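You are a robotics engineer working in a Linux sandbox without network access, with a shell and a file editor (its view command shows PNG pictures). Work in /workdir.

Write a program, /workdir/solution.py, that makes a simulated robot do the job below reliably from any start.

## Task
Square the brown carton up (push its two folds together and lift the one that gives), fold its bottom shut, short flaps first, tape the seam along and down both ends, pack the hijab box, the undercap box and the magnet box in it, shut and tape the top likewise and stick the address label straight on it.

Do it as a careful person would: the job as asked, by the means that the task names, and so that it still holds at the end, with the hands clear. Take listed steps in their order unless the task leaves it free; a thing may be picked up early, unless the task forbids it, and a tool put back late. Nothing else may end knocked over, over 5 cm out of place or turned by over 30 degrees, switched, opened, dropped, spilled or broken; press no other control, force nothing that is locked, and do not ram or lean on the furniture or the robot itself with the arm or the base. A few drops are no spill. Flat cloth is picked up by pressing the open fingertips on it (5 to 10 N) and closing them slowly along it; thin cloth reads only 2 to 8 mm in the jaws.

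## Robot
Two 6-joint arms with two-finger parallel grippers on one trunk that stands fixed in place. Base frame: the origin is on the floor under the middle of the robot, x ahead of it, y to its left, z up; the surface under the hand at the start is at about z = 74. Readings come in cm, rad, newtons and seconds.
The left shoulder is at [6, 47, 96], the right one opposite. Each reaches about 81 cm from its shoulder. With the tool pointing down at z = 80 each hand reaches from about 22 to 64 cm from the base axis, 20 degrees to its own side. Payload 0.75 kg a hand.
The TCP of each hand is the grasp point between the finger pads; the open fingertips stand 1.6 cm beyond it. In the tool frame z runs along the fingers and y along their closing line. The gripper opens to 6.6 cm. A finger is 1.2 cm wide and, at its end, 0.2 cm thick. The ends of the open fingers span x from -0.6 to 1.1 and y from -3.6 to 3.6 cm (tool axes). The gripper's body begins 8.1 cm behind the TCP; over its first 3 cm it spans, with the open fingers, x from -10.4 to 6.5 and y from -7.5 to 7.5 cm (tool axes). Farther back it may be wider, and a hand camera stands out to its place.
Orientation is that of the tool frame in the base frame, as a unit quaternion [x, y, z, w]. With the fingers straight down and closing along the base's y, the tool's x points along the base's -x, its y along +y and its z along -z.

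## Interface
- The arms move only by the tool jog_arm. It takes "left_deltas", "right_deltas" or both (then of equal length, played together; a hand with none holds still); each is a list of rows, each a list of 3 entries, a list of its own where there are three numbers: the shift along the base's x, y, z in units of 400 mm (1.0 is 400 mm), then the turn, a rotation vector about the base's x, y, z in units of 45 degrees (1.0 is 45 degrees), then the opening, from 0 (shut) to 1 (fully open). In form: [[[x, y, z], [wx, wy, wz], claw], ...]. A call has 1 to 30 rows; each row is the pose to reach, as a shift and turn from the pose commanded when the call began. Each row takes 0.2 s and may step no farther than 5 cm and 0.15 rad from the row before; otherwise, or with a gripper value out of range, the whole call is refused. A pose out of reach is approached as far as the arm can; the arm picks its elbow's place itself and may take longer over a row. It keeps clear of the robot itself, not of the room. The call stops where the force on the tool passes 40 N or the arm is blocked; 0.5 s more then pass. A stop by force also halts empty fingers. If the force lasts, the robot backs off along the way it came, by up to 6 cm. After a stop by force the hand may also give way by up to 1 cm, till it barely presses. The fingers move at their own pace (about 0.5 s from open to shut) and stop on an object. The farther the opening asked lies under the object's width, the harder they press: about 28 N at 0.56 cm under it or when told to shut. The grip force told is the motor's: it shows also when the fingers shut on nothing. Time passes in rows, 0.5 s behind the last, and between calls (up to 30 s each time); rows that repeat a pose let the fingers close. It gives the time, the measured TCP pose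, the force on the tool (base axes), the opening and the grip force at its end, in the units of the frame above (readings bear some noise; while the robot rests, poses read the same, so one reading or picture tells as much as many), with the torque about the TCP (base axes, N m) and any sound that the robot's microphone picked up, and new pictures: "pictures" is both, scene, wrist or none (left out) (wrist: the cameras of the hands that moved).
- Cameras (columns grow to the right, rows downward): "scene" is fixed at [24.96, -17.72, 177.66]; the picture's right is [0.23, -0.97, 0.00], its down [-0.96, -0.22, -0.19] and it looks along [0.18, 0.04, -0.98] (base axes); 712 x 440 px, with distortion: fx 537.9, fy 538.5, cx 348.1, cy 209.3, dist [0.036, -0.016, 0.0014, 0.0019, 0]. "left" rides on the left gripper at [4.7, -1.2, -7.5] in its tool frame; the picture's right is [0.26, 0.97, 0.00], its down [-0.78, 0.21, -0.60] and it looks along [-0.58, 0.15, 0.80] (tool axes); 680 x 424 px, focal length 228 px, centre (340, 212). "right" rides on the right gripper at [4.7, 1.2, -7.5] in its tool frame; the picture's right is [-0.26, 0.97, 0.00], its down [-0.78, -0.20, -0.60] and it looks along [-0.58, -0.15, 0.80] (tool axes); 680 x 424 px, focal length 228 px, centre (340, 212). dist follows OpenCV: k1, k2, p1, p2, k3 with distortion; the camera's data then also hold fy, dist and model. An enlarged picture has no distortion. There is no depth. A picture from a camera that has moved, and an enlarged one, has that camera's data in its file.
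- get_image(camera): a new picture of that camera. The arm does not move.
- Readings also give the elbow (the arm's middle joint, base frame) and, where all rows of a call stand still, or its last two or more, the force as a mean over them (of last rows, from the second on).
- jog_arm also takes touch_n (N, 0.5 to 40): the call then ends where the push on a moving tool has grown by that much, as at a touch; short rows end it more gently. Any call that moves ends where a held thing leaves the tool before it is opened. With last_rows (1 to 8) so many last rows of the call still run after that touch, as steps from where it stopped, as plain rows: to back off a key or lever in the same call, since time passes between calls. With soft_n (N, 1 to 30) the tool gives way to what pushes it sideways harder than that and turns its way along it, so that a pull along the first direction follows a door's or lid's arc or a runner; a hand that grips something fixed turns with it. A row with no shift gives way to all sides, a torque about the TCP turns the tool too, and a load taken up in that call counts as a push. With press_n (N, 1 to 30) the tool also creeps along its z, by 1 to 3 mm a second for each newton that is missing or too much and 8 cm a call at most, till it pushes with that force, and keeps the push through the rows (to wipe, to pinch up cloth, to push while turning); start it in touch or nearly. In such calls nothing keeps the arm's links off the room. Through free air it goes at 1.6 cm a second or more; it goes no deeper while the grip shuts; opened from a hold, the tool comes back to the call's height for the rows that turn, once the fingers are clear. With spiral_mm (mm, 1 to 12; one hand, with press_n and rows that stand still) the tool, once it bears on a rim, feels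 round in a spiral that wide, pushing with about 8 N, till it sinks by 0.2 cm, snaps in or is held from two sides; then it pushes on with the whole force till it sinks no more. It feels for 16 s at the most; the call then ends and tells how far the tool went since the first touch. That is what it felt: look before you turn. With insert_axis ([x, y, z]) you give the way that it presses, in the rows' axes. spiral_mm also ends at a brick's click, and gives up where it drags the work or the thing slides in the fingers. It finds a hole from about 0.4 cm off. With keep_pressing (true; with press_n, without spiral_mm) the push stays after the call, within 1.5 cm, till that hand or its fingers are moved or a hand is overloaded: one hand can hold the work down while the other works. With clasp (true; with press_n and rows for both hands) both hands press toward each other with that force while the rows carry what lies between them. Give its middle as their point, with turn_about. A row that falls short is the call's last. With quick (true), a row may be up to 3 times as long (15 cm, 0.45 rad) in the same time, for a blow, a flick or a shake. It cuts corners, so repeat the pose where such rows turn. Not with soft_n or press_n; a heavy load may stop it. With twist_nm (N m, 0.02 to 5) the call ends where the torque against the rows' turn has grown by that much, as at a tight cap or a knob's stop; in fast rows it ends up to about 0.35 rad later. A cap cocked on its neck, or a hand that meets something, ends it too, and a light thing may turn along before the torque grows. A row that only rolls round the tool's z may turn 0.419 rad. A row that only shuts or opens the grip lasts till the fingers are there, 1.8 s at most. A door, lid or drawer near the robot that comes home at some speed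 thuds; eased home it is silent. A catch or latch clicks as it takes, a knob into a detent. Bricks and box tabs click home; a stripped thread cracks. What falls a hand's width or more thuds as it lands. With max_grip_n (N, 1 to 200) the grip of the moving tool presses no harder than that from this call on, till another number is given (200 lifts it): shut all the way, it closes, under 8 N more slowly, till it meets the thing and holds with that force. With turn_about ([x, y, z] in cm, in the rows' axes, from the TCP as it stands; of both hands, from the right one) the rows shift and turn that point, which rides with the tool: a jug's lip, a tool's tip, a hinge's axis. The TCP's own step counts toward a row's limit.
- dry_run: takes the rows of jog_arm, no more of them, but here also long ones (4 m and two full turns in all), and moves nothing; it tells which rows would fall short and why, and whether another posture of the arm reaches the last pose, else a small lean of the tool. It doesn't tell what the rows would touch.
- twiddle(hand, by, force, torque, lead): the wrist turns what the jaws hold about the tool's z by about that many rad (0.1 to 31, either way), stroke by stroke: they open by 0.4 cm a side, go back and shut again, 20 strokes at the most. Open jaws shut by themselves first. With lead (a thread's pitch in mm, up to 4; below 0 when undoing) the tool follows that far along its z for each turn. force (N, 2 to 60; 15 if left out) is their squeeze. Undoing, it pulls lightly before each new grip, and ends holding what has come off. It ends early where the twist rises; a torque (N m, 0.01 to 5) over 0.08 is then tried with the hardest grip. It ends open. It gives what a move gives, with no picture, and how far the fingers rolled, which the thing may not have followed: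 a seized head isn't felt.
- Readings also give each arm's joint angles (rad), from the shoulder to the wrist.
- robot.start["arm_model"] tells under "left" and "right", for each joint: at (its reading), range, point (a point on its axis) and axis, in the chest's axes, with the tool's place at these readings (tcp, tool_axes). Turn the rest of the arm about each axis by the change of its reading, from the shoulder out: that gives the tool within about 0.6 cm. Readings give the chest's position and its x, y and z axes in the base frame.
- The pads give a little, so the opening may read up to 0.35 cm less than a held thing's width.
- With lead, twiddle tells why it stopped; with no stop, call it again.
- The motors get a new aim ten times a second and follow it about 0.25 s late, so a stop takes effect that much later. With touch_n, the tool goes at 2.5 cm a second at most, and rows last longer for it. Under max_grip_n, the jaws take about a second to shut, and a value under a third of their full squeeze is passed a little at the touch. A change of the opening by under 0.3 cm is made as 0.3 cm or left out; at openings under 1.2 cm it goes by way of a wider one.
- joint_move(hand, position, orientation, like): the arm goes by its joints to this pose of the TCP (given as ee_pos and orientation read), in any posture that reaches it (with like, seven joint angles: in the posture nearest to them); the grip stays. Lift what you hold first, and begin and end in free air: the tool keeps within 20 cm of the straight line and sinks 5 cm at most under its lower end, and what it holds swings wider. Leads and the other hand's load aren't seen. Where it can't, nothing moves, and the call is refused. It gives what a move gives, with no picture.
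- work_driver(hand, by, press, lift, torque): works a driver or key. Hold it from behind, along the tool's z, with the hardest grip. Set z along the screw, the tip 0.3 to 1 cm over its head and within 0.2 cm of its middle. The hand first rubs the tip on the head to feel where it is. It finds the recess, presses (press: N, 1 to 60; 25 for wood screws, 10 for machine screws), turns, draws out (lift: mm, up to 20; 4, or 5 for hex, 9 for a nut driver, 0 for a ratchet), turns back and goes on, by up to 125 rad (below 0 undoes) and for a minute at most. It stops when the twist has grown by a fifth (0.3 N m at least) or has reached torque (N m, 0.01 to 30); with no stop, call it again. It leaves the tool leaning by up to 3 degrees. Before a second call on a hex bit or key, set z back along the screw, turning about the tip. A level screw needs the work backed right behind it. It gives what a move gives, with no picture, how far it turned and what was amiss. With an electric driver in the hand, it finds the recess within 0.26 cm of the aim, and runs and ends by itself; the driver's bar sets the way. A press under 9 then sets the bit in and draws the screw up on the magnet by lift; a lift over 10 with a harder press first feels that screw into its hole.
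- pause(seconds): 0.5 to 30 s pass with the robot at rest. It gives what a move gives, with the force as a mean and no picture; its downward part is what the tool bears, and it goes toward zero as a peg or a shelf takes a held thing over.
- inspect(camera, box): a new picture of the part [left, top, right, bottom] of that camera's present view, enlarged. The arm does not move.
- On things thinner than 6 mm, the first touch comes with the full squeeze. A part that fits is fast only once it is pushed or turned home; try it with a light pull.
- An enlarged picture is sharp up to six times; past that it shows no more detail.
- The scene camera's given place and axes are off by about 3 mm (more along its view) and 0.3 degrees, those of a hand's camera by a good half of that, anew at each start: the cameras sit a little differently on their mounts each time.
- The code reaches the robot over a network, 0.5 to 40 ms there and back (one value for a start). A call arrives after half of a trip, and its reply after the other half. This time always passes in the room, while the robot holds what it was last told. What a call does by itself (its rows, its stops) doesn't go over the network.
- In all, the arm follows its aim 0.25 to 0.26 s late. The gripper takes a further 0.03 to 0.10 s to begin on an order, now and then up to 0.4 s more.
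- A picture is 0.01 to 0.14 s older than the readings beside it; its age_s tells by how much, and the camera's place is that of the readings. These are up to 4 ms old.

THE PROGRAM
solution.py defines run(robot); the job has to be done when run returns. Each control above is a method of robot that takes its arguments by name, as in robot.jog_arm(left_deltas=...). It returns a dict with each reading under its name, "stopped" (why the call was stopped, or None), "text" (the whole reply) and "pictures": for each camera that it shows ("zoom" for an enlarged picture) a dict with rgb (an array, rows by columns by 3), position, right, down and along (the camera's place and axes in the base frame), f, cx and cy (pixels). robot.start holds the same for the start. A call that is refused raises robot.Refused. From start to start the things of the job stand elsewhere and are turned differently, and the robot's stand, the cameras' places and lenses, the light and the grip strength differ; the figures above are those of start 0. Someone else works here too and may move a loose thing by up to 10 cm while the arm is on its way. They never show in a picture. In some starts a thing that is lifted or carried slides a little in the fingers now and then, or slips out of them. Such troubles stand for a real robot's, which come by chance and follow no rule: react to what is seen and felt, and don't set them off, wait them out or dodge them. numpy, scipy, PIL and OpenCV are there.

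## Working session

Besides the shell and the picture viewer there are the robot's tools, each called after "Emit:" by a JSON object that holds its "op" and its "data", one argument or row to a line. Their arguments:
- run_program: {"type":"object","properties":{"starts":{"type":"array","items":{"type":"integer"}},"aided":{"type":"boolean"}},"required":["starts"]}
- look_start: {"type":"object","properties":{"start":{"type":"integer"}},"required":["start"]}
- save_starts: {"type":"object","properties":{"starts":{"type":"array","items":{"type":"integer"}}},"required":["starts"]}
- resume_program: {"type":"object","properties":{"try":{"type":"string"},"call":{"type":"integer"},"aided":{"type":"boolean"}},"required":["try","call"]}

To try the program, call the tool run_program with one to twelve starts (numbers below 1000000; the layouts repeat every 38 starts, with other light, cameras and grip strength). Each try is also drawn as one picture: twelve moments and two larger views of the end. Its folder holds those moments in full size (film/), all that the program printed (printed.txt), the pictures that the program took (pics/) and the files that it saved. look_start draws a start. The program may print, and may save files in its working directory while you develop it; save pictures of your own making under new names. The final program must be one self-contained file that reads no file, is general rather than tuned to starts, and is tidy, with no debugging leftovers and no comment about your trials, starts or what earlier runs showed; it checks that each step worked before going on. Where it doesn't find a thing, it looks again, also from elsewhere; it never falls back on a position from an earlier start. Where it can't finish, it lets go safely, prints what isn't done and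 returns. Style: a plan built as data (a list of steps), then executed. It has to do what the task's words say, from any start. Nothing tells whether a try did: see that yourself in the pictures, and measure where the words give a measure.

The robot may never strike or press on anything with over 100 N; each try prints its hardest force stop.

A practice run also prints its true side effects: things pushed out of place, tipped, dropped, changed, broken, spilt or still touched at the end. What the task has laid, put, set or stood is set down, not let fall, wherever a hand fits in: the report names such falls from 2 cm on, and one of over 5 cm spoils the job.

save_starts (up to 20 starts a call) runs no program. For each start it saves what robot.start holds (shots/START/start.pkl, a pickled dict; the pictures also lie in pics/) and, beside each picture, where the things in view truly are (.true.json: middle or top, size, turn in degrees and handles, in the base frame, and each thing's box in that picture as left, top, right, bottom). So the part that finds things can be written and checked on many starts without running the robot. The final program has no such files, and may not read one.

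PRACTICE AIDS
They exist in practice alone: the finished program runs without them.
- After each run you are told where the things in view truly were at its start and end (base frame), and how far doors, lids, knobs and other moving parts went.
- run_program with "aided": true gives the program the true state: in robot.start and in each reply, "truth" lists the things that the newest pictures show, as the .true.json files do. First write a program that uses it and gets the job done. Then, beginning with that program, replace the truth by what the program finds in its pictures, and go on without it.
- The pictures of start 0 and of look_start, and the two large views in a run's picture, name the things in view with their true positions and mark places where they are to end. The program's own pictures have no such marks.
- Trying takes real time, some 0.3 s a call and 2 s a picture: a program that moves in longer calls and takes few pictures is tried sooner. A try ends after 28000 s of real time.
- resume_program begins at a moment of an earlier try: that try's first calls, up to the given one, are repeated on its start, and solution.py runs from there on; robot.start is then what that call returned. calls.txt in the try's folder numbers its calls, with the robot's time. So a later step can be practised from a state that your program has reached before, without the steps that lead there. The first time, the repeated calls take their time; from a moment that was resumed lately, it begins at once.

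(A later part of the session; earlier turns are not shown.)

Emit:
{"op": "run_program", "data": {
  "starts": [5,12,15,16,37,18,19,20],
  "aided": true
}}

```text
start 5: the program ran to its end; ended at 992 s after 502 calls; force stops 1, the hardest at 40 N; side effects: swap carton front top is still touched; picture: runs/159_start5/film.png
truly, at the start (base frame, cm): hijab box middle [34.0, 11.6, 75.9], turned -94.0 degrees; brown carton inside top [51.8, -10.2, 81.8], turned -141.0 degrees; undercap box middle [34.0, 25.9, 75.7], turned -97.0 degrees; magnet box middle [54.8, 19.0, 75.3], turned 121.0 degrees; address label middle [66.2, 14.8, 81.5], turned -83.0 degrees; brown carton back wall middle [43.1, -23.1, 75.1], turned to 178.0 degrees (shut 90.0, open 0.0); brown carton back bottom flap middle [37.4, -16.2, 75.1], turned to 0.0 degrees (shut 90.0, open 0.0); brown carton right bottom flap middle [35.0, -18.7, 74.4], turned to -0.0 degrees (shut 90.0, open 0.0); brown carton back top flap middle [48.7, -30.0, 75.1], turned to 0.0 degrees (shut 90.0, open 0.0); brown carton front bottom flap middle [49.0, -6.7, 74.2], turned to 0.0 degrees (shut 90.0, open 0.0); rung bracket middle [37.5, 35.5, 76.1], turned -94.0 degrees; brown carton left wall middle [57.4, -11.4, 74.8], turned to 2.0 degrees (shut 90.0, open 0.0); brown carton left bottom flap middle [52.0, -4.8, 74.8], turned to 0.0 degrees (shut 90.0, open 0.0); rung bracket middle [43.3, 35.5, 76.1], turned -90.0 degrees; brown carton front top flap middle [60.3, -20.5, 74.2], turned to 0.0 degrees (shut 90.0, open 0.0); brown carton left top flap middle [62.8, -18.0, 74.8], turned to 0.0 degrees (shut 90.0, open 0.0)
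truly, at the end (base frame, cm): brown carton middle [20.2, 40.2, 82.2], turned 10.0 degrees; hijab box middle [58.2, 27.9, 75.9], turned 163.0 degrees; brown carton inside top [27.2, 36.0, 85.6], turned 10.0 degrees; undercap box middle [33.6, 25.1, 75.7], turned -95.0 degrees; magnet box middle [54.8, 19.0, 75.3], turned 121.0 degrees; address label middle [66.2, 14.8, 81.5], turned -83.0 degrees; brown carton left wall middle [21.8, 39.6, 95.4], turned to 87.4 degrees (shut 90.0, open 0.0); brown carton left bottom flap middle [23.7, 35.4, 91.7], turned to 92.1 degrees (shut 90.0, open 0.0); brown carton back wall middle [34.0, 40.8, 89.0], turned to 92.6 degrees (shut 90.0, open 0.0); brown carton back bottom flap middle [32.7, 32.4, 87.5], turned to 32.5 degrees (shut 90.0, open 0.0); brown carton back top flap middle [33.3, 49.6, 89.4], turned to 0.7 degrees (shut 90.0, open 0.0); brown carton front bottom flap middle [22.8, 32.3, 82.9], turned to 39.1 degrees (shut 90.0, open 0.0); brown carton right bottom flap middle [31.0, 36.3, 78.9], turned to 88.3 degrees (shut 90.0, open 0.0); brown carton right wall middle [32.4, 41.4, 75.8], turned to 87.4 degrees (shut 90.0, open 0.0); rung bracket middle [43.3, 35.5, 76.1], turned -90.0 degrees; rung bracket middle [49.1, 35.5, 76.1], turned -86.0 degrees
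truly, parts that move: brown carton back wall turns from 90 (shut) to 0 (open) degrees: 178 at the start, 45 to 178 on the way, 92.6 at the end; brown carton back bottom flap turns from 90 (shut) to 0 (open) degrees: 0 at the start, 0 to 81.9 on the way, 32.5 at the end; brown carton right bottom flap turns from 90 (shut) to 0 (open) degrees: -0 at the start, -0 to 151.1 on the way, 88.3 at the end; brown carton back top flap turns from 90 (shut) to 0 (open) degrees: 0 at the start, -1.5 to 4.9 on the way, 0.7 at the end; brown carton front bottom flap turns from 90 (shut) to 0 (open) degrees: 0 at the start, -0.1 to 89 on the way, 39.1 at the end; brown carton left wall turns from 90 (shut) to 0 (open) degrees: 2 at the start, 2 to 135 on the way, 87.4 at the end; brown carton left bottom flap turns from 90 (shut) to 0 (open) degrees: 0 at the start, 0 to 153.6 on the way, 92.1 at the end; brown carton front top flap turns from 90 (shut) to 0 (open) degrees: 0 at the start, -1.5 to 2.3 on the way, -1 at the end
Trying to move the boxes out of the way: the hijab box is no longer where it was.
Trying to fold the long bottom flaps: the long flaps do not fold down.
Trying to tape the bottom: the tape gun does not bear on the carton.
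Trying to tape the bottom: the arm stopped (stopped in row 7 (left hand): the force on the tool passed its limit at 40 N (the readings are from after the stop); the commanded pose is now the measured one).
Trying to tape the bottom: the carton is no longer where it was.
Trying to tape the bottom: the left arm cannot reach that.
UNDONE tape the bottom

start 12: the program crashed; ended at 133 s after 80 calls; force stops 0; side effects: none; picture: runs/159_start12/film.png
truly, at the start (base frame, cm): brown carton middle [42.6, -14.0, 74.2], turned -113.0 degrees; hijab box middle [35.5, 9.5, 75.9], turned 24.0 degrees; brown carton inside top [38.6, -12.2, 81.8], turned -113.0 degrees; undercap box middle [36.9, 24.4, 75.7], turned -94.0 degrees; magnet box middle [55.3, 6.1, 75.3], turned -96.0 degrees; address label middle [50.7, 20.2, 81.5], turned -63.0 degrees; brown carton left wall middle [44.0, -10.8, 74.8], turned to 2.0 degrees (shut 90.0, open 0.0); brown carton left bottom flap middle [36.2, -7.4, 74.8], turned to 0.0 degrees (shut 90.0, open 0.0); brown carton front bottom flap middle [34.5, -10.5, 74.2], turned to 0.0 degrees (shut 90.0, open 0.0); brown carton left top flap middle [51.8, -14.1, 74.8], turned to 0.0 degrees (shut 90.0, open 0.0); brown carton front top flap middle [50.8, -17.5, 74.2], turned to 0.0 degrees (shut 90.0, open 0.0); brown carton back wall middle [36.7, -27.8, 75.1], turned to 178.0 degrees (shut 90.0, open 0.0); brown carton back bottom flap middle [28.6, -24.3, 75.1], turned to 0.0 degrees (shut 90.0, open 0.0); brown carton back top flap middle [44.9, -31.3, 75.1], turned to 0.0 degrees (shut 90.0, open 0.0); label feeder middle [53.0, 21.4, 77.7], turned -63.0 degrees; rung bracket middle [32.5, 35.5, 76.1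], turned -94.0 degrees
truly, at the end (base frame, cm): brown carton middle [42.6, -14.0, 74.2], turned -113.0 degrees; hijab box middle [35.5, 9.5, 75.9], turned 24.0 degrees; brown carton inside top [38.6, -12.2, 81.8], turned -113.0 degrees; undercap box middle [36.9, 24.4, 75.7], turned -94.0 degrees; magnet box middle [45.8, 2.6, 75.3], turned -95.0 degrees; address label middle [50.7, 20.2, 81.5], turned -63.0 degrees; brown carton left wall middle [44.0, -10.8, 74.8], turned to 2.0 degrees (shut 90.0, open 0.0); brown carton left bottom flap middle [36.2, -7.4, 74.8], turned to 0.0 degrees (shut 90.0, open 0.0); label feeder middle [53.0, 21.4, 77.7], turned -63.0 degrees; brown carton left top flap middle [51.8, -14.1, 74.8], turned to 0.0 degrees (shut 90.0, open 0.0); brown carton front bottom flap middle [34.5, -10.5, 74.2], turned to 0.0 degrees (shut 90.0, open 0.0); brown carton front top flap middle [50.8, -17.5, 74.2], turned to 0.0 degrees (shut 90.0, open 0.0); leaflet middle [74.0, -15.4, 87.3], turned -100.0 degrees; rung bracket middle [44.1, 35.5, 76.1], turned -86.0 degrees; rung bracket middle [49.9, 35.5, 76.1], turned -94.0 degrees; brown carton back wall middle [36.7, -27.8, 75.1], turned to 178.0 degrees (shut 90.0, open 0.0)
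truly, parts that move: brown carton left wall turns from 90 (shut) to 0 (open) degrees: 2 at the start, 2 to 2 on the way, 2 at the end; brown carton left bottom flap turns from 90 (shut) to 0 (open) degrees: 0 at the start, 0 to 0 on the way, 0 at the end; brown carton front bottom flap turns from 90 (shut) to 0 (open) degrees: 0 at the start, 0 to 0 on the way, 0 at the end; brown carton left top flap turns from 90 (shut) to 0 (open) degrees: 0 at the start, 0 to 0 on the way, 0 at the end; brown carton front top flap turns from 90 (shut) to 0 (open) degrees: 0 at the start, 0 to 0 on the way, 0 at the end; brown carton back wall turns from 90 (shut) to 0 (open) degrees: 178 at the start, 178 to 178 on the way, 178 at the end; brown carton back bottom flap turns from 90 (shut) to 0 (open) degrees: 0 at the start, 0 to 0 on the way, 0 at the end; brown carton back top flap turns from 90 (shut) to 0 (open) degrees: 0 at the start, 0 to 0 on the way, 0 at the end
Traceback (most recent call last):
  File "solution.py", line 3075, in run
    job=Job(Proxy(robot)); trace_roller(job,False); go_on(job)
                                                    ~~~~~^^^^^
  File "solution.py", line 3062, in go_on
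    while undone and carry_out(job,undone[0]): undone.pop(0)
                     ~~~~~~~~~^^^^^^^^^^^^^^^
  File "solution.py", line 3047, in carry_out
    return co(job,step)
  File "solution.py", line 2876, in carry_out
    trouble = attempt(job, step.action)
  File "solution.py", line 3043, in attempt
    return att(job,logged)
  File "solution.py", line 2868, in attempt
    action(job)
    ~~~~~~^^^^^
  File "solution.py", line 3040, in logged
    try: action(job)
         ~~~~~~^^^^^
  File "solution.py", line 2620, in make_room
    if (not (moves or nudging) or boxes_stayed(job)) and not stuck:
                                  ~~~~~~~~~~~~^^^^^
  File "solution.py", line 2601, in boxes_stayed
    noted, needed = dict(job.boxes), needed_points(job)
                                     ~~~~~~~~~~~~~^^^^^
  File "solution.py", line 2372, in needed_points
    points = [standing_points(job, job.standing)]
              ~~~~~~~~~~~~~~~^^^^^^^^^^^^^^^^^^^
  File "solution.py", line 1493, in standing_points
    return np.vstack([floor_points(place), floor_points(bottom_up_place(place)),
                      ~~~~~~~~~~~~^^^^^^^
  File "solution.py", line 1479, in floor_points
    return place.world(grid((-END - 1.5, END + 1.5), (-SIDE - 1.5, SIDE + 1.5), 1, 1.5).reshape(-1, 3))
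           ^^^^^^^^^^^
AttributeError: 'NoneType' object has no attribute 'world'

start 15: the program ran to its end; ended at 31 s after 23 calls; force stops 0; side effects: none; picture: runs/159_start15/film.png
truly, at the start (base frame, cm): hijab box middle [44.4, 4.9, 75.9], turned 1.0 degrees; brown carton inside top [44.5, -10.5, 81.8], turned -90.0 degrees; undercap box middle [62.8, 6.3, 75.7], turned 146.0 degrees; magnet box middle [48.5, 26.1, 75.3], turned -59.0 degrees; address label middle [61.0, 19.0, 81.5], turned -90.0 degrees; rung bracket middle [37.5, 35.5, 76.1], turned -94.0 degrees; rung bracket middle [43.3, 35.5, 76.1], turned -90.0 degrees; brown carton back bottom flap middle [40.1, -25.5, 75.1], turned to 0.0 degrees (shut 90.0, open 0.0); brown carton front bottom flap middle [40.1, -10.5, 74.2], turned to 0.0 degrees (shut 90.0, open 0.0); rung bracket middle [49.1, 35.5, 76.1], turned -86.0 degrees; brown carton left bottom flap middle [40.5, -7.0, 74.8], turned to 0.0 degrees (shut 90.0, open 0.0); brown carton right bottom flap middle [40.5, -29.0, 74.4], turned to -0.0 degrees (shut 90.0, open 0.0); rung bracket middle [54.9, 35.5, 76.1], turned -94.0 degrees; label feeder middle [63.6, 19.0, 77.7], turned -90.0 degrees; brown carton back wall middle [49.0, -25.5, 75.1], turned to 178.0 degrees (shut 90.0, open 0.0); brown carton left wall middle [49.0, -7.0, 74.8], turned to 2.0 degrees (shut 90.0, open 0.0)
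truly, at the end (base frame, cm): hijab box middle [44.4, 4.9, 75.9], turned 1.0 degrees; brown carton inside top [44.5, -10.5, 81.8], turned -90.0 degrees; undercap box middle [62.8, 6.3, 75.7], turned 146.0 degrees; magnet box middle [48.5, 26.1, 75.3], turned -59.0 degrees; address label middle [61.0, 19.0, 81.5], turned -90.0 degrees; brown carton left bottom flap middle [40.5, -7.0, 74.8], turned to 0.0 degrees (shut 90.0, open 0.0); brown carton front bottom flap middle [40.1, -10.5, 74.2], turned to 0.0 degrees (shut 90.0, open 0.0); brown carton left wall middle [49.0, -7.0, 74.8], turned to 2.0 degrees (shut 90.0, open 0.0); brown carton back bottom flap middle [40.1, -25.5, 75.1], turned to 0.0 degrees (shut 90.0, open 0.0); brown carton right bottom flap middle [40.5, -29.0, 74.4], turned to -0.0 degrees (shut 90.0, open 0.0); brown carton back wall middle [49.0, -25.5, 75.1], turned to 178.0 degrees (shut 90.0, open 0.0); brown carton left top flap middle [57.5, -7.0, 74.8], turned to 0.0 degrees (shut 90.0, open 0.0); brown carton front top flap middle [57.9, -10.5, 74.2], turned to 0.0 degrees (shut 90.0, open 0.0); brown carton right wall middle [49.0, -29.0, 74.4], turned to 2.0 degrees (shut 90.0, open 0.0); brown carton back top flap middle [57.9, -25.5, 75.1], turned to 0.0 degrees (shut 90.0, open 0.0); brown carton right top flap middle [57.5, -29.0, 74.4], turned to -0.0 degrees (shut 90.0, open 0.0)
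truly, parts that move: brown carton back bottom flap turns from 90 (shut) to 0 (open) degrees: 0 at the start, 0 to 0 on the way, 0 at the end; brown carton front bottom flap turns from 90 (shut) to 0 (open) degrees: 0 at the start, 0 to 0 on the way, 0 at the end; brown carton left bottom flap turns from 90 (shut) to 0 (open) degrees: 0 at the start, 0 to 0 on the way, 0 at the end; brown carton right bottom flap turns from 90 (shut) to 0 (open) degrees: -0 at the start, -0 to -0 on the way, -0 at the end; brown carton back wall turns from 90 (shut) to 0 (open) degrees: 178 at the start, 178 to 178 on the way, 178 at the end; brown carton left wall turns from 90 (shut) to 0 (open) degrees: 2 at the start, 2 to 2 on the way, 2 at the end; brown carton left top flap turns from 90 (shut) to 0 (open) degrees: 0 at the start, 0 to 0 on the way, 0 at the end; brown carton front top flap turns from 90 (shut) to 0 (open) degrees: 0 at the start, 0 to 0 on the way, 0 at the end
Trying to find the things: the arm stopped (a pose was out of reach).
Trying to find the things: the arm stopped (a pose was out of reach).
UNDONE find the things

start 16: the program crashed; ended at 124 s after 80 calls; force stops 0; side effects: none; picture: runs/159_start16/film.png
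truly, at the start (base frame, cm): brown carton middle [44.2, -25.1, 74.2], turned -90.0 degrees; hijab box middle [41.6, -7.5, 75.9], turned 8.0 degrees; brown carton inside top [39.7, -25.1, 81.8], turned -90.0 degrees; undercap box middle [36.0, 6.8, 75.7], turned -3.0 degrees; magnet box middle [42.9, 17.3, 75.3], turned 164.0 degrees; address label middle [56.0, 9.0, 81.5], turned -90.0 degrees; brown carton back wall middle [44.3, -40.1, 75.1], turned to 178.0 degrees (shut 90.0, open 0.0); brown carton back top flap middle [53.2, -40.0, 75.1], turned to 0.0 degrees (shut 90.0, open 0.0); brown carton front top flap middle [53.1, -25.0, 74.2], turned to 0.0 degrees (shut 90.0, open 0.0); brown carton back bottom flap middle [35.4, -40.1, 75.1], turned to 0.0 degrees (shut 90.0, open 0.0); brown carton left wall middle [44.2, -21.6, 74.8], turned to 2.0 degrees (shut 90.0, open 0.0); brown carton left top flap middle [52.6, -21.5, 74.8], turned to 0.0 degrees (shut 90.0, open 0.0); brown carton front bottom flap middle [35.3, -25.1, 74.2], turned to 0.0 degrees (shut 90.0, open 0.0); rung bracket middle [32.5, 25.5, 76.1], turned -94.0 degrees; rung bracket middle [38.3, 25.5, 76.1], turned -90.0 degrees; brown carton left bottom flap middle [35.7, -21.6, 74.8], turned to 0.0 degrees (shut 90.0, open 0.0)
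truly, at the end (base frame, cm): brown carton middle [44.2, -25.1, 74.2], turned -90.0 degrees; hijab box middle [41.3, -0.2, 75.9], turned -13.0 degrees; brown carton inside top [39.7, -25.1, 81.8], turned -90.0 degrees; undercap box middle [36.0, 6.8, 75.7], turned -3.0 degrees; magnet box middle [42.9, 17.3, 75.3], turned 164.0 degrees; address label middle [56.0, 9.0, 81.5], turned -90.0 degrees; brown carton left wall middle [44.2, -21.6, 74.8], turned to 2.0 degrees (shut 90.0, open 0.0); brown carton left bottom flap middle [35.7, -21.6, 74.8], turned to 0.0 degrees (shut 90.0, open 0.0); brown carton left top flap middle [52.6, -21.5, 74.8], turned to 0.0 degrees (shut 90.0, open 0.0); brown carton front bottom flap middle [35.3, -25.1, 74.2], turned to 0.0 degrees (shut 90.0, open 0.0); label feeder middle [58.6, 9.0, 77.7], turned -90.0 degrees; brown carton front top flap middle [53.1, -25.0, 74.2], turned to 0.0 degrees (shut 90.0, open 0.0); rung bracket middle [44.1, 25.5, 76.1], turned -86.0 degrees; rung bracket middle [38.3, 25.5, 76.1], turned -90.0 degrees; rung bracket middle [49.9, 25.5, 76.1], turned -94.0 degrees; rung bracket middle [32.5, 25.5, 76.1], turned -94.0 degrees
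truly, parts that move: brown carton back wall turns from 90 (shut) to 0 (open) degrees: 178 at the start, 178 to 178 on the way, 178 at the end; brown carton back top flap turns from 90 (shut) to 0 (open) degrees: 0 at the start, 0 to 0 on the way, 0 at the end; brown carton front top flap turns from 90 (shut) to 0 (open) degrees: 0 at the start, 0 to 0 on the way, 0 at the end; brown carton back bottom flap turns from 90 (shut) to 0 (open) degrees: 0 at the start, 0 to 0 on the way, 0 at the end; brown carton left wall turns from 90 (shut) to 0 (open) degrees: 2 at the start, 2 to 2 on the way, 2 at the end; brown carton left top flap turns from 90 (shut) to 0 (open) degrees: 0 at the start, 0 to 0 on the way, 0 at the end; brown carton front bottom flap turns from 90 (shut) to 0 (open) degrees: 0 at the start, 0 to 0 on the way, 0 at the end; brown carton left bottom flap turns from 90 (shut) to 0 (open) degrees: 0 at the start, 0 to 0 on the way, 0 at the end
Traceback (most recent call last):
  File "solution.py", line 3075, in run
    job=Job(Proxy(robot)); trace_roller(job,False); go_on(job)
                                                    ~~~~~^^^^^
  File "solution.py", line 3062, in go_on
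    while undone and carry_out(job,undone[0]): undone.pop(0)
                     ~~~~~~~~~^^^^^^^^^^^^^^^
  File "solution.py", line 3047, in carry_out
    return co(job,step)
  File "solution.py", line 2876, in carry_out
    trouble = attempt(job, step.action)
  File "solution.py", line 3043, in attempt
    return att(job,logged)
  File "solution.py", line 2868, in attempt
    action(job)
    ~~~~~~^^^^^
  File "solution.py", line 3040, in logged
    try: action(job)
         ~~~~~~^^^^^
  File "solution.py", line 2620, in make_room
    if (not (moves or nudging) or boxes_stayed(job)) and not stuck:
                                  ~~~~~~~~~~~~^^^^^
  File "solution.py", line 2601, in boxes_stayed
    noted, needed = dict(job.boxes), needed_points(job)
                                     ~~~~~~~~~~~~~^^^^^
  File "solution.py", line 2372, in needed_points
    points = [standing_points(job, job.standing)]
              ~~~~~~~~~~~~~~~^^^^^^^^^^^^^^^^^^^
  File "solution.py", line 1493, in standing_points
    return np.vstack([floor_points(place), floor_points(bottom_up_place(place)),
                      ~~~~~~~~~~~~^^^^^^^
  File "solution.py", line 1479, in floor_points
    return place.world(grid((-END - 1.5, END + 1.5), (-SIDE - 1.5, SIDE + 1.5), 1, 1.5).reshape(-1, 3))
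           ^^^^^^^^^^^
AttributeError: 'NoneType' object has no attribute 'world'

start 37: the program crashed; ended at 116 s after 77 calls; force stops 0; side effects: none; picture: runs/159_start37/film.png
truly, at the start (base frame, cm): brown carton middle [43.5, -29.9, 74.2], turned -102.0 degrees; hijab box middle [40.3, -1.4, 75.9], turned 91.0 degrees; brown carton inside top [39.2, -29.0, 81.8], turned -102.0 degrees; undercap box middle [32.6, 12.5, 75.7], turned -27.0 degrees; magnet box middle [52.2, 20.3, 75.3], turned -4.0 degrees; address label middle [54.3, 2.0, 81.5], turned -71.0 degrees; rung bracket middle [32.5, 25.5, 76.1], turned -94.0 degrees; rung bracket middle [38.3, 25.5, 76.1], turned -90.0 degrees; label feeder middle [56.8, 2.8, 77.7], turned -71.0 degrees; rung bracket middle [44.1, 25.5, 76.1], turned -86.0 degrees; brown carton left bottom flap middle [36.0, -24.7, 74.8], turned to 0.0 degrees (shut 90.0, open 0.0); rung bracket middle [49.9, 25.5, 76.1], turned -94.0 degrees; brown carton front bottom flap middle [34.9, -28.1, 74.2], turned to 0.0 degrees (shut 90.0, open 0.0); brown carton left wall middle [44.3, -26.5, 74.8], turned to 2.0 degrees (shut 90.0, open 0.0); rung middle [46.5, 30.7, 75.9], turned 0.0 degrees; brown carton back bottom flap middle [31.7, -42.8, 75.1], turned to 0.0 degrees (shut 90.0, open 0.0)
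truly, at the end (base frame, cm): brown carton middle [43.5, -29.9, 74.2], turned -102.0 degrees; hijab box middle [40.3, -1.4, 75.9], turned 91.0 degrees; brown carton inside top [39.2, -29.0, 81.8], turned -102.0 degrees; undercap box middle [32.6, 12.5, 75.7], turned -27.0 degrees; magnet box middle [48.6, 17.8, 75.3], turned -3.0 degrees; address label middle [54.3, 2.0, 81.5], turned -71.0 degrees; rung bracket middle [49.9, 25.5, 76.1], turned -94.0 degrees; rung bracket middle [44.1, 25.5, 76.1], turned -86.0 degrees; rung bracket middle [55.7, 25.5, 76.1], turned -90.0 degrees; rung middle [46.5, 30.7, 75.9], turned 0.0 degrees; rung bracket middle [38.3, 25.5, 76.1], turned -90.0 degrees; rung bracket middle [61.5, 25.5, 76.1], turned -86.0 degrees; rung middle [46.5, 35.5, 75.9], turned 0.0 degrees; label feeder middle [56.8, 2.8, 77.7], turned -71.0 degrees; rung rest middle [46.5, 35.5, 75.0], turned -90.0 degrees; rung bracket middle [32.5, 25.5, 76.1], turned -94.0 degrees
truly, parts that move: brown carton left bottom flap turns from 90 (shut) to 0 (open) degrees: 0 at the start, 0 to 0 on the way, 0 at the end; brown carton front bottom flap turns from 90 (shut) to 0 (open) degrees: 0 at the start, 0 to 0 on the way, 0 at the end; brown carton left wall turns from 90 (shut) to 0 (open) degrees: 2 at the start, 2 to 2 on the way, 2 at the end; brown carton back bottom flap turns from 90 (shut) to 0 (open) degrees: 0 at the start, 0 to 0 on the way, 0 at the end; brown carton back wall turns from 90 (shut) to 0 (open) degrees: 178 at the start, 178 to 178 on the way, 178 at the end; brown carton back top flap turns from 90 (shut) to 0 (open) degrees: 0 at the start, 0 to 0 on the way, 0 at the end; brown carton front top flap turns from 90 (shut) to 0 (open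) degrees: 0 at the start, 0 to 0 on the way, 0 at the end; brown carton left top flap turns from 90 (shut) to 0 (open) degrees: 0 at the start, 0 to 0 on the way, 0 at the end
Traceback (most recent call last):
  File "solution.py", line 3075, in run
    job=Job(Proxy(robot)); trace_roller(job,False); go_on(job)
                                                    ~~~~~^^^^^
  File "solution.py", line 3062, in go_on
    while undone and carry_out(job,undone[0]): undone.pop(0)
                     ~~~~~~~~~^^^^^^^^^^^^^^^
  File "solution.py", line 3047, in carry_out
    return co(job,step)
  File "solution.py", line 2876, in carry_out
    trouble = attempt(job, step.action)
  File "solution.py", line 3043, in attempt
    return att(job,logged)
  File "solution.py", line 2868, in attempt
    action(job)
    ~~~~~~^^^^^
  File "solution.py", line 3040, in logged
    try: action(job)
         ~~~~~~^^^^^
  File "solution.py", line 2620, in make_room
    if (not (moves or nudging) or boxes_stayed(job)) and not stuck:
                                  ~~~~~~~~~~~~^^^^^
  File "solution.py", line 2601, in boxes_stayed
    noted, needed = dict(job.boxes), needed_points(job)
                                     ~~~~~~~~~~~~~^^^^^
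  File "solution.py", line 2372, in needed_points
    points = [standing_points(job, job.standing)]
              ~~~~~~~~~~~~~~~^^^^^^^^^^^^^^^^^^^
  File "solution.py", line 1493, in standing_points
    return np.vstack([floor_points(place), floor_points(bottom_up_place(place)),
                      ~~~~~~~~~~~~^^^^^^^
  File "solution.py", line 1479, in floor_points
    return place.world(grid((-END - 1.5, END + 1.5), (-SIDE - 1.5, SIDE + 1.5), 1, 1.5).reshape(-1, 3))
           ^^^^^^^^^^^
AttributeError: 'NoneType' object has no attribute 'world'

start 18: the program ran to its end; ended at 1290 s after 679 calls; force stops 0; side effects: none; picture: runs/159_start18/film.png
truly, at the start (base frame, cm): brown carton middle [45.3, -11.3, 74.2], turned -105.0 degrees; hijab box middle [42.1, 5.9, 75.9], turned -5.0 degrees; brown carton inside top [41.0, -10.2, 81.8], turned -105.0 degrees; undercap box middle [40.2, 18.4, 75.7], turned -147.0 degrees; magnet box middle [40.0, 29.8, 75.3], turned -60.0 degrees; address label middle [60.8, 11.4, 81.5], turned -65.0 degrees; brown carton left bottom flap middle [38.0, -5.8, 74.8], turned to 0.0 degrees (shut 90.0, open 0.0); brown carton front bottom flap middle [36.7, -9.1, 74.2], turned to 0.0 degrees (shut 90.0, open 0.0); brown carton back bottom flap middle [32.9, -23.6, 75.1], turned to 0.0 degrees (shut 90.0, open 0.0); brown carton left wall middle [46.2, -7.9, 74.8], turned to 2.0 degrees (shut 90.0, open 0.0); brown carton back wall middle [41.5, -25.8, 75.1], turned to 178.0 degrees (shut 90.0, open 0.0); label feeder middle [63.2, 12.5, 77.7], turned -65.0 degrees; rung bracket middle [37.5, 40.5, 76.1], turned -94.0 degrees; rung bracket middle [43.3, 40.5, 76.1], turned -90.0 degrees;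 brown carton left top flap middle [54.4, -10.1, 74.8], turned to 0.0 degrees (shut 90.0, open 0.0); brown carton front top flap middle [53.9, -13.5, 74.2], turned to 0.0 degrees (shut 90.0, open 0.0)
truly, at the end (base frame, cm): brown carton middle [42.3, -10.2, 79.2], turned -48.0 degrees; address label middle [39.3, -14.5, 84.5], turned -138.0 degrees; rung bracket middle [37.5, 40.5, 76.1], turned -94.0 degrees; rung bracket middle [49.1, 40.5, 76.1], turned -86.0 degrees; brown carton right top flap middle [41.7, -21.2, 83.9], turned to 90.9 degrees (shut 90.0, open 0.0); rung middle [51.5, 45.7, 75.9], turned 0.0 degrees; brown carton back top flap middle [34.2, -18.4, 84.3], turned to 90.1 degrees (shut 90.0, open 0.0); rung bracket middle [54.9, 40.5, 76.1], turned -94.0 degrees; brown carton back wall middle [31.3, -21.0, 79.2], turned to 92.4 degrees (shut 90.0, open 0.0); rung middle [51.5, 50.5, 75.9], turned 0.0 degrees; brown carton right wall middle [44.3, -23.9, 79.2], turned to 87.6 degrees (shut 90.0, open 0.0); red tape gun middle [56.8, -45.7, 76.9], turned 19.0 degrees; rung rest middle [51.5, 50.5, 75.0], turned -90.0 degrees; rung middle [51.5, 55.3, 75.9], turned 0.0 degrees; rung bracket middle [60.7, 40.5, 76.1], turned -90.0 degrees
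truly, parts that move: brown carton left bottom flap turns from 90 (shut) to 0 (open) degrees: 0 at the start, 0 to 151.7 on the way, 89.7 at the end; brown carton front bottom flap turns from 90 (shut) to 0 (open) degrees: 0 at the start, -1.5 to 90.5 on the way, 90 at the end; brown carton back bottom flap turns from 90 (shut) to 0 (open) degrees: 0 at the start, -1.4 to 90.5 on the way, 90 at the end; brown carton left wall turns from 90 (shut) to 0 (open) degrees: 2 at the start, 2 to 135 on the way, 87.6 at the end; brown carton back wall turns from 90 (shut) to 0 (open) degrees: 178 at the start, 45 to 178 on the way, 92.4 at the end; brown carton left top flap turns from 90 (shut) to 0 (open) degrees: 0 at the start, 0 to 150.7 on the way, 90.7 at the end; brown carton front top flap turns from 90 (shut) to 0 (open) degrees: 0 at the start, -75.1 to 90.3 on the way, 90.1 at the end; brown carton back top flap turns from 90 (shut) to 0 (open) degrees: 0 at the start, -70.3 to 90.4 on the way, 90.1 at the end
ALL DONE

start 19: the program ran to its end; ended at 1240 s after 657 calls; force stops 0; side effects: none; picture: runs/159_start19/film.png
truly, at the start (base frame, cm): brown carton middle [36.8, -12.2, 74.2], turned -87.0 degrees; hijab box middle [38.4, 8.1, 75.9], turned 11.0 degrees; brown carton inside top [32.3, -12.4, 81.8], turned -87.0 degrees; undercap box middle [34.2, 20.6, 75.7], turned -162.0 degrees; magnet box middle [45.8, 20.0, 75.3], turned -59.0 degrees; address label middle [56.5, 14.9, 81.5], turned -87.0 degrees; brown carton left wall middle [36.6, -8.7, 74.8], turned to 2.0 degrees (shut 90.0, open 0.0); brown carton left bottom flap middle [28.1, -9.1, 74.8], turned to 0.0 degrees (shut 90.0, open 0.0); brown carton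 front bottom flap middle [27.9, -12.7, 74.2], turned to 0.0 degrees (shut 90.0, open 0.0); brown carton left top flap middle [45.1, -8.3, 74.8], turned to 0.0 degrees (shut 90.0, open 0.0); brown carton front top flap middle [45.6, -11.8, 74.2], turned to 0.0 degrees (shut 90.0, open 0.0); brown carton back wall middle [37.5, -27.2, 75.1], turned to 178.0 degrees (shut 90.0, open 0.0); brown carton back bottom flap middle [28.6, -27.6, 75.1], turned to 0.0 degrees (shut 90.0, open 0.0); brown carton back top flap middle [46.4, -26.7, 75.1], turned to 0.0 degrees (shut 90.0, open 0.0); rung bracket middle [32.5, 35.5, 76.1], turned -94.0 degrees; rung bracket middle [38.3, 35.5, 76.1], turned -90.0 degrees
truly, at the end (base frame, cm): brown carton middle [42.0, -10.3, 79.2], turned -46.0 degrees; address label middle [38.9, -13.9, 84.5], turned -137.0 degrees; rung bracket middle [32.5, 35.5, 76.1], turned -94.0 degrees; rung bracket middle [38.3, 35.5, 76.1], turned -90.0 degrees; rung bracket middle [44.1, 35.5, 76.1], turned -86.0 degrees; rung middle [46.5, 40.7, 75.9], turned 0.0 degrees; rung middle [46.5, 45.5, 75.9], turned 0.0 degrees; rung middle [46.5, 50.3, 75.9], turned 0.0 degrees; rung rest middle [46.5, 45.5, 75.0], turned -90.0 degrees; red tape gun middle [49.2, -47.9, 76.9], turned 6.0 degrees; rung bracket middle [49.9, 35.5, 76.1], turned -94.0 degrees; brown carton right top flap middle [41.7, -21.2, 83.9], turned to 89.8 degrees (shut 90.0, open 0.0); brown carton back top flap middle [34.1, -18.7, 84.3], turned to 90.1 degrees (shut 90.0, open 0.0); brown carton back wall middle [31.3, -21.3, 79.2], turned to 92.3 degrees (shut 90.0, open 0.0); rung bracket middle [55.7, 35.5, 76.1], turned -90.0 degrees; brown carton right wall middle [44.4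, -23.9, 79.2], turned to 87.7 degrees (shut 90.0, open 0.0)
truly, parts that move: brown carton left wall turns from 90 (shut) to 0 (open) degrees: 2 at the start, 2 to 135 on the way, 87.7 at the end; brown carton left bottom flap turns from 90 (shut) to 0 (open) degrees: 0 at the start, 0 to 153 on the way, 89.7 at the end; brown carton front bottom flap turns from 90 (shut) to 0 (open) degrees: 0 at the start, -1.5 to 90.4 on the way, 90 at the end; brown carton left top flap turns from 90 (shut) to 0 (open) degrees: 0 at the start, 0 to 148.7 on the way, 90 at the end; brown carton front top flap turns from 90 (shut) to 0 (open) degrees: 0 at the start, -84.2 to 90.3 on the way, 90.1 at the end; brown carton back wall turns from 90 (shut) to 0 (open) degrees: 178 at the start, 45 to 178 on the way, 92.3 at the end; brown carton back bottom flap turns from 90 (shut) to 0 (open) degrees: 0 at the start, -1.5 to 90.4 on the way, 90 at the end; brown carton back top flap turns from 90 (shut) to 0 (open) degrees: 0 at the start, -63.8 to 90.3 on the way, 90.1 at the end
Trying to stick the label on: the carton is no longer where it was.
Trying to stick the label on: the carton is no longer where it was.
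ALL DONE

start 20: the program ran to its end; ended at 1353 s after 745 calls; force stops 0; side effects: none; picture: runs/159_start20/film.png
truly, at the start (base frame, cm): brown carton middle [48.4, -13.1, 74.2], turned -94.0 degrees; hijab box middle [37.5, 8.0, 75.9], turned 2.0 degrees; brown carton inside top [43.9, -12.8, 81.8], turned -94.0 degrees; undercap box middle [49.8, 5.1, 75.7], turned -98.0 degrees; magnet box middle [37.3, 27.8, 75.3], turned 108.0 degrees; address label middle [56.0, 19.0, 81.5], turned -90.0 degrees; brown carton front bottom flap middle [39.5, -12.5, 74.2], turned to 0.0 degrees (shut 90.0, open 0.0); brown carton left bottom flap middle [40.1, -9.0, 74.8], turned to 0.0 degrees (shut 90.0, open 0.0); brown carton back bottom flap middle [38.5, -27.4, 75.1], turned to 0.0 degrees (shut 90.0, open 0.0); brown carton left wall middle [48.6, -9.6, 74.8], turned to 2.0 degrees (shut 90.0, open 0.0); brown carton back wall middle [47.4, -28.0, 75.1], turned to 178.0 degrees (shut 90.0, open 0.0); rung bracket middle [38.3, 35.5, 76.1], turned -90.0 degrees; label feeder middle [58.6, 19.0, 77.7], turned -90.0 degrees; brown carton left top flap middle [57.1, -10.1, 74.8], turned to 0.0 degrees (shut 90.0, open 0.0); brown carton front top flap middle [57.2, -13.7, 74.2], turned to 0.0 degrees (shut 90.0, open 0.0); rung bracket middle [32.5, 35.5, 76.1], turned -94.0 degrees
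truly, at the end (base frame, cm): brown carton middle [41.8, -10.2, 79.2], turned -46.0 degrees; address label middle [38.3, -13.8, 84.5], turned -137.0 degrees; rung bracket middle [32.5, 35.5, 76.1], turned -94.0 degrees; rung bracket middle [38.3, 35.5, 76.1], turned -90.0 degrees; rung bracket middle [44.1, 35.5, 76.1], turned -86.0 degrees; red tape gun middle [48.2, -52.2, 76.9], turned 18.0 degrees; rung middle [46.5, 40.7, 75.9], turned 0.0 degrees; rung middle [46.5, 45.5, 75.9], turned 0.0 degrees; rung bracket middle [49.9, 35.5, 76.1], turned -94.0 degrees; rung rest middle [46.5, 45.5, 75.0], turned -90.0 degrees; rung middle [46.5, 50.3, 75.9], turned 0.0 degrees; brown carton right top flap middle [41.5, -21.2, 83.9], turned to 90.4 degrees (shut 90.0, open 0.0); brown carton back top flap middle [33.9, -18.7, 84.3], turned to 90.1 degrees (shut 90.0, open 0.0); brown carton back wall middle [31.2, -21.3, 79.2], turned to 92.4 degrees (shut 90.0, open 0.0); brown carton right wall middle [44.3, -23.8, 79.2], turned to 87.6 degrees (shut 90.0, open 0.0); rung bracket middle [55.7, 35.5, 76.1], turned -90.0 degrees
truly, parts that move: brown carton front bottom flap turns from 90 (shut) to 0 (open) degrees: 0 at the start, -1.5 to 90.4 on the way, 90 at the end; brown carton left bottom flap turns from 90 (shut) to 0 (open) degrees: 0 at the start, 0 to 150.5 on the way, 89.7 at the end; brown carton back bottom flap turns from 90 (shut) to 0 (open) degrees: 0 at the start, -1.5 to 90.4 on the way, 90 at the end; brown carton left wall turns from 90 (shut) to 0 (open) degrees: 2 at the start, 2 to 135 on the way, 87.6 at the end; brown carton back wall turns from 90 (shut) to 0 (open) degrees: 178 at the start, 45 to 178 on the way, 92.4 at the end; brown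 carton left top flap turns from 90 (shut) to 0 (open) degrees: 0 at the start, 0 to 148.7 on the way, 89.8 at the end; brown carton front top flap turns from 90 (shut) to 0 (open) degrees: 0 at the start, -81.4 to 90.3 on the way, 90.1 at the end; brown carton back top flap turns from 90 (shut) to 0 (open) degrees: 0 at the start, -68.6 to 90.3 on the way, 90.1 at the end
Trying to pack the hijab box: the hijab box has slid in the fingers.
ALL DONE
```

```bash
cd /workdir; cat src/70_parking.py; ./lg 159_start15 | tail -20
```

```text
# --------------------------------------------------------------------------------------------
# Making room: the boxes wait where they are out of the way and can be taken to be packed
# --------------------------------------------------------------------------------------------

# How far the fingers are tilted along the box, and how far along it they hold it.
Grasp = namedtuple('Grasp', 'tilt along')
SPREAD = 34


def take(count, things):
    return list(itertools.islice(things, count))


def on_box(box, grasp, place=Place(0, 0, 0)):
    return Pose(place.at(grasp.along, 0, box.size[2] - 0.6), lean(place.u, grasp.tilt), 1)


def packing_grasp(box):
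    """The grasp that keeps the hand's camera inside the wall when the box lies across the carton."""
    return Grasp(22, min(3.0, box.size[0] / 2 - 3.2))


def descent_points(pose):
    return np.vstack([outer_points(moved(pose, up * Z)) for up in (0, 5)])


def can_reach(job, pose, without, spare=0.4, hand='left'):
    """Whether a hand can come down to a pose."""
    if slack(hand, pose) < 3.5:
        return False
    points = descent_points(pose)
    return (job.room.clearance(points, without) > spare and points[:, 2].min() > TABLE + 0.2
            and best_posture(hand, [moved(pose, 6 * Z), pose])[1] > -0.03)


def possible_grasps(job, box, place, without):
    """The grasps that take a box from a place, each with the way round that it goes with."""
    far = box.size[0] / 2 - 2.2
    for spare, tilt, along, way in itertools.product((1.0, 0.4), (0, 15, -15, 28, -28, 40), (0, -far, far),
                                                     place.both_ways()):
        if can_reach(job, on_box(box, Grasp(tilt, along), way), without, spare):
            yield Grasp(tilt, along), way


def footprint(box, step=1.4):
    length, width, _ = box.size
    return grid((-length / 2, length / 2), (-width / 2, width / 2), 1, step).reshape(-1, 3)


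# Where the fingertip begins, its shift, how hard it presses down, and where that brings the box.
Nudge = namedtuple('Nudge', 'tip shift press end')


def nudges(box, start):
    """The ways for a fingertip to move a box: by pushing against a side, or by bearing on its top."""
    length, width, height = box.size
    spread = (length ** 2 + width ** 2) / 12
    for distance, side in itertools.product((2, 4, 7, 10), (0, 90, 180, 270)):
        way, half = heading(start.yaw + side), (width if side % 180 else length) / 2
        for offset in length * vec(-0.35, -0.15, 0, 0.15, 0.35) if side % 180 and distance < 5 else (0,):
            share = distance / (spread + offset ** 2)
            x, y, _ = start.at() + spread * share * way
            yield Nudge(start.at(up=1.2) + offset * np.cross(Z, way) - (half + 1.8) * way, (distance + 1.3) * way,
                        0, Place(x, y, start.yaw - math.degrees(offset * share)))
    for distance, way in itertools.product((4, 7, 10, 13), map(heading, range(0, 360, 20))):
        x, y, _ = start.at() + distance * way
        # Borne on too near its leading edge, the box would tip over it.
        lead = (vec(length, width) / 2 - 0.9 * height) * (way @ start.axes)[:2]
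        yield Nudge(start.at(*lead, height), distance * way, 6, Place(x, y, start.yaw))


def nudging_plan(job, box):
    """An arm, its pose and a nudge that bring a box within the left hand's grasp, or nearer to it."""
    def ease(place):
        return (len(take(6, possible_grasps(job, box, place, [box.name])))
                + min(10, max(slack('left', on_box(box, Grasp(28, 0), way)) for way in place.both_ways())))

    start, options = job.boxes[box], []
    for nudge in nudges(box, start):
        swept = np.vstack([start.toward(nudge.end, share).world(footprint(box)) for share in (0.3, 0.6, 1)])
        if job.room.clearance(swept, [box.name]) > 0.6 and job.room.elbow_room(swept).min() > 0.5:
            options.append((ease(nudge.end) - norm(nudge.shift) / 6 - nudge.press / 2, nudge))
    least = ease(start) - 3
    for _, nudge in sorted((option for option in options if option[0] > least), key=lambda option: -option[0]):
        tilts, touched = ((12, 24, 35), [box.name]) if nudge.press else ((15, 30, 45, 58), [])
        for tilt, arm, swing, roll in itertools.product(tilts, job.body.arms, (0, 25, -25, 50, -50), (0, 90, -90)):
            pose = tip_at(nudge.tip, lean(heading(bearing(nudge.tip - SHOULDER[arm.hand]) + swing), tilt, roll), 0)
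            if (can_reach(job, pose, touched, hand=arm.hand)
                    and can_reach(job, moved(pose, nudge.shift), [box.name], hand=arm.hand)):
                return arm, pose, nudge
    return None


def open_carton(place):
    return Block(place, 2 * END, 2 * (SIDE + FLAP * sin_cos(SPREAD)[0]), UPRIGHT + FLAP)


def needed_points(job):
    """The low points that the carton and the hands take up until the boxes are packed."""
    points = [standing_points(job, job.standing)]
    if job.rim != UPRIGHT:
        points.append(flipping_points(job, job.flipping))
    if job.rim is None:
        slide = [job.carton.toward(job.squaring, share) for share in np.linspace(0, 1, 6)]
        points += [squaring_points(job, job.squaring)] + [flat_points(place) for place in slide]
    points = np.vstack(points)
    return points[points[:, 2] < TABLE + 4.8]


class Spots:
    """The places where a box could wait if it were the only one: its own first, then the roomiest.

    margin is the room to keep where a touch would do no harm: to the carton and the other boxes.
    """

    def __init__(self, job, box, margin):
        room, needed, self.margin = job.room, spatial.cKDTree(needed_points(job)[:, :2]), margin
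        hold = on_box(box, packing_grasp(box))
        self.body, self.hand = Place(0, 0, 0).world(footprint(box)), descent_points(hold)
        self.places = np.array(job.boxes[box].both_ways() + list(itertools.product(
            np.arange(26.5, 58), np.arange(6, 42), range(0, 360, 15))))
        self.spare = np.full(len(self.places), 1.0)
        self._need(4.0, [hold.p - WRIST_TO_TCP * hold.R[:, 2]],
                   lambda wrists: ARM_LENGTH - np.linalg.norm(wrists - SHOULDER['left'], axis=-1))
        self._need(0.5, self.body, room.elbow_room)
        self._need(0.7, self.body, partial(room.distances, without=MOVABLE))
        self._need(margin, self.hand, partial(block_distance, open_carton(job.standing)))
        self._need(0.5, self.hand, partial(room.distances, without=MOVABLE))
        self._need(0.6 + 0.6 * margin, Place(0, 0, 0).world(footprint(box, 0.7)),
                   lambda points: needed.query(points[..., :2], distance_upper_bound=3)[0])
        own = (self.places[:, :2] == job.boxes[box][:2]).all(axis=1)
        away = np.linalg.norm(self.places[:, :2] - job.standing[:2], axis=1)
        self.places = self.places[np.argsort(-(9 * own + self.spare + away / 100))]

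    def _world(self, points):
        (x, y, z), (middle_x, middle_y, yaw) = np.transpose(points), self.places.T[..., None]
        sin, cos = np.sin(np.radians(yaw)), np.cos(np.radians(yaw))
        return np.stack(np.broadcast_arrays(middle_x + x * cos - y * sin, middle_y + x * sin + y * cos, z),
                        axis=-1)

    def _need(self, least, points, distance):
        spare = np.minimum(self.spare, distance(self._world(points)).min(axis=1) - least)
        self.places, self.spare = self.places[spare > 0], spare[spare > 0]

    def clear_of(self, beside, under_hand):
        """Those that keep the box clear of some blocks, and the hand that takes it of others."""
        good = np.ones(len(self.places), bool)
        for blocks, points, least in ((beside, self.body, 0.7 + self.margin / 2), (under_hand, self.hand, 0.7)):
            for block in blocks:
                good &= block_distance(block, self._world(points)).min(axis=1) > least
        return [Place(*place) for place in self.places[good]]


def parking_plan(job, spots, settled):
    """Moves that bring all boxes to spots where none blocks the hand's way to another, or None.

    settled holds the pose from which each box that already has its spot will be taken.
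    """
    for box in [box for box in spots if box not in settled]:
        start, tried, order = job.boxes[box], [], BOXES.index(box)
        grasps = take(6, possible_grasps(job, box, start, [box.name]))
        hands = np.vstack([descent_points(settled[other]) for other in BOXES[:order] if other in settled]
                          + [ZERO])
        for goal in spots[box].clear_of(
                [job.room.blocks[other.name] for other in job.boxes if other != box],
                [job.room.blocks[other.name] for other in BOXES[order:] if other in settled]):
            stays, hold = goal.near(start, 0.01, 0.01), on_box(box, packing_grasp(box), goal)
            if len(tried) == 16 or not (stays or grasps):
                break
            if (any(goal.near(place, 2.5, 25) for place in tried)
                    or block_distance(Block(goal, *box.size), hands).min() < 0.7
                    or best_posture('left', [moved(hold, 6 * Z), hold])[1] < 0.05):
                continue
            moves = ((box, grasp, way, end) for grasp, way in grasps for end in goal.both_ways()
                     if can_reach(job, on_box(box, grasp, end), [box.name]))
            moves = [] if stays else take(1, moves)
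            if stays or moves:
                tried.append(goal)
                note_box(job, box, goal)
                rest = parking_plan(job, spots, {**settled, box: hold})
                note_box(job, box, start)
                if rest is not None:
                    return moves + rest
    return [] if len(settled) == len(spots) else None
/workdir/runs/159_start15
>> 0 find the things call 0 t=0
   !! call 17  left hand out of reach approached as far as the arm can: row 2 (row 2: the arm would meet the other arm; short by 1.6 cm and 0.14 rad)
XX call 17 Trouble(the arm stopped (a pose was out of reach)) move:436 < _sweep:515 < travel:534 < reach:545 < calibrate:1259
   !! call 18  left hand out of reach approached as far as the arm can: row 1 (row 1: the arm would meet the other arm; short by 1.8 cm and 0 rad)
   !! call 19  left hand out of reach approached as far as the arm can: row 1 (row 1: the arm would meet the other arm; short by 3.2 cm and 0 rad)
   !! call 20  left hand out of reach approached as far as the arm can: row 1 (row 1: the arm would meet the other arm; short by 4.8 cm and 0.052 rad)
XX call 20 Trouble(the arm stopped (a pose was out of reach)) move:436 < _sweep:515 < travel:531 < stand_clear:1163 < survey:1348
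   !! call 21  left hand out of reach approached as far as the arm can: row 1 (row 1: the arm would meet the other arm; short by 2 cm and 0 rad)
   !! call 22  left hand out of reach approached as far as the arm can: row 1 (row 1: the arm would meet the other arm; short by 3.4 cm and 0 rad)
   !! call 23  left hand out of reach approached as far as the arm can: row 1 (row 1: the arm would meet the other arm; short by 4.7 cm and 0.052 rad)
XX call 23 Trouble(the arm stopped (a pose was out of reach)) move:436 < _sweep:515 < travel:531 < stand_clear:1163
END [find the things] 31.2
```

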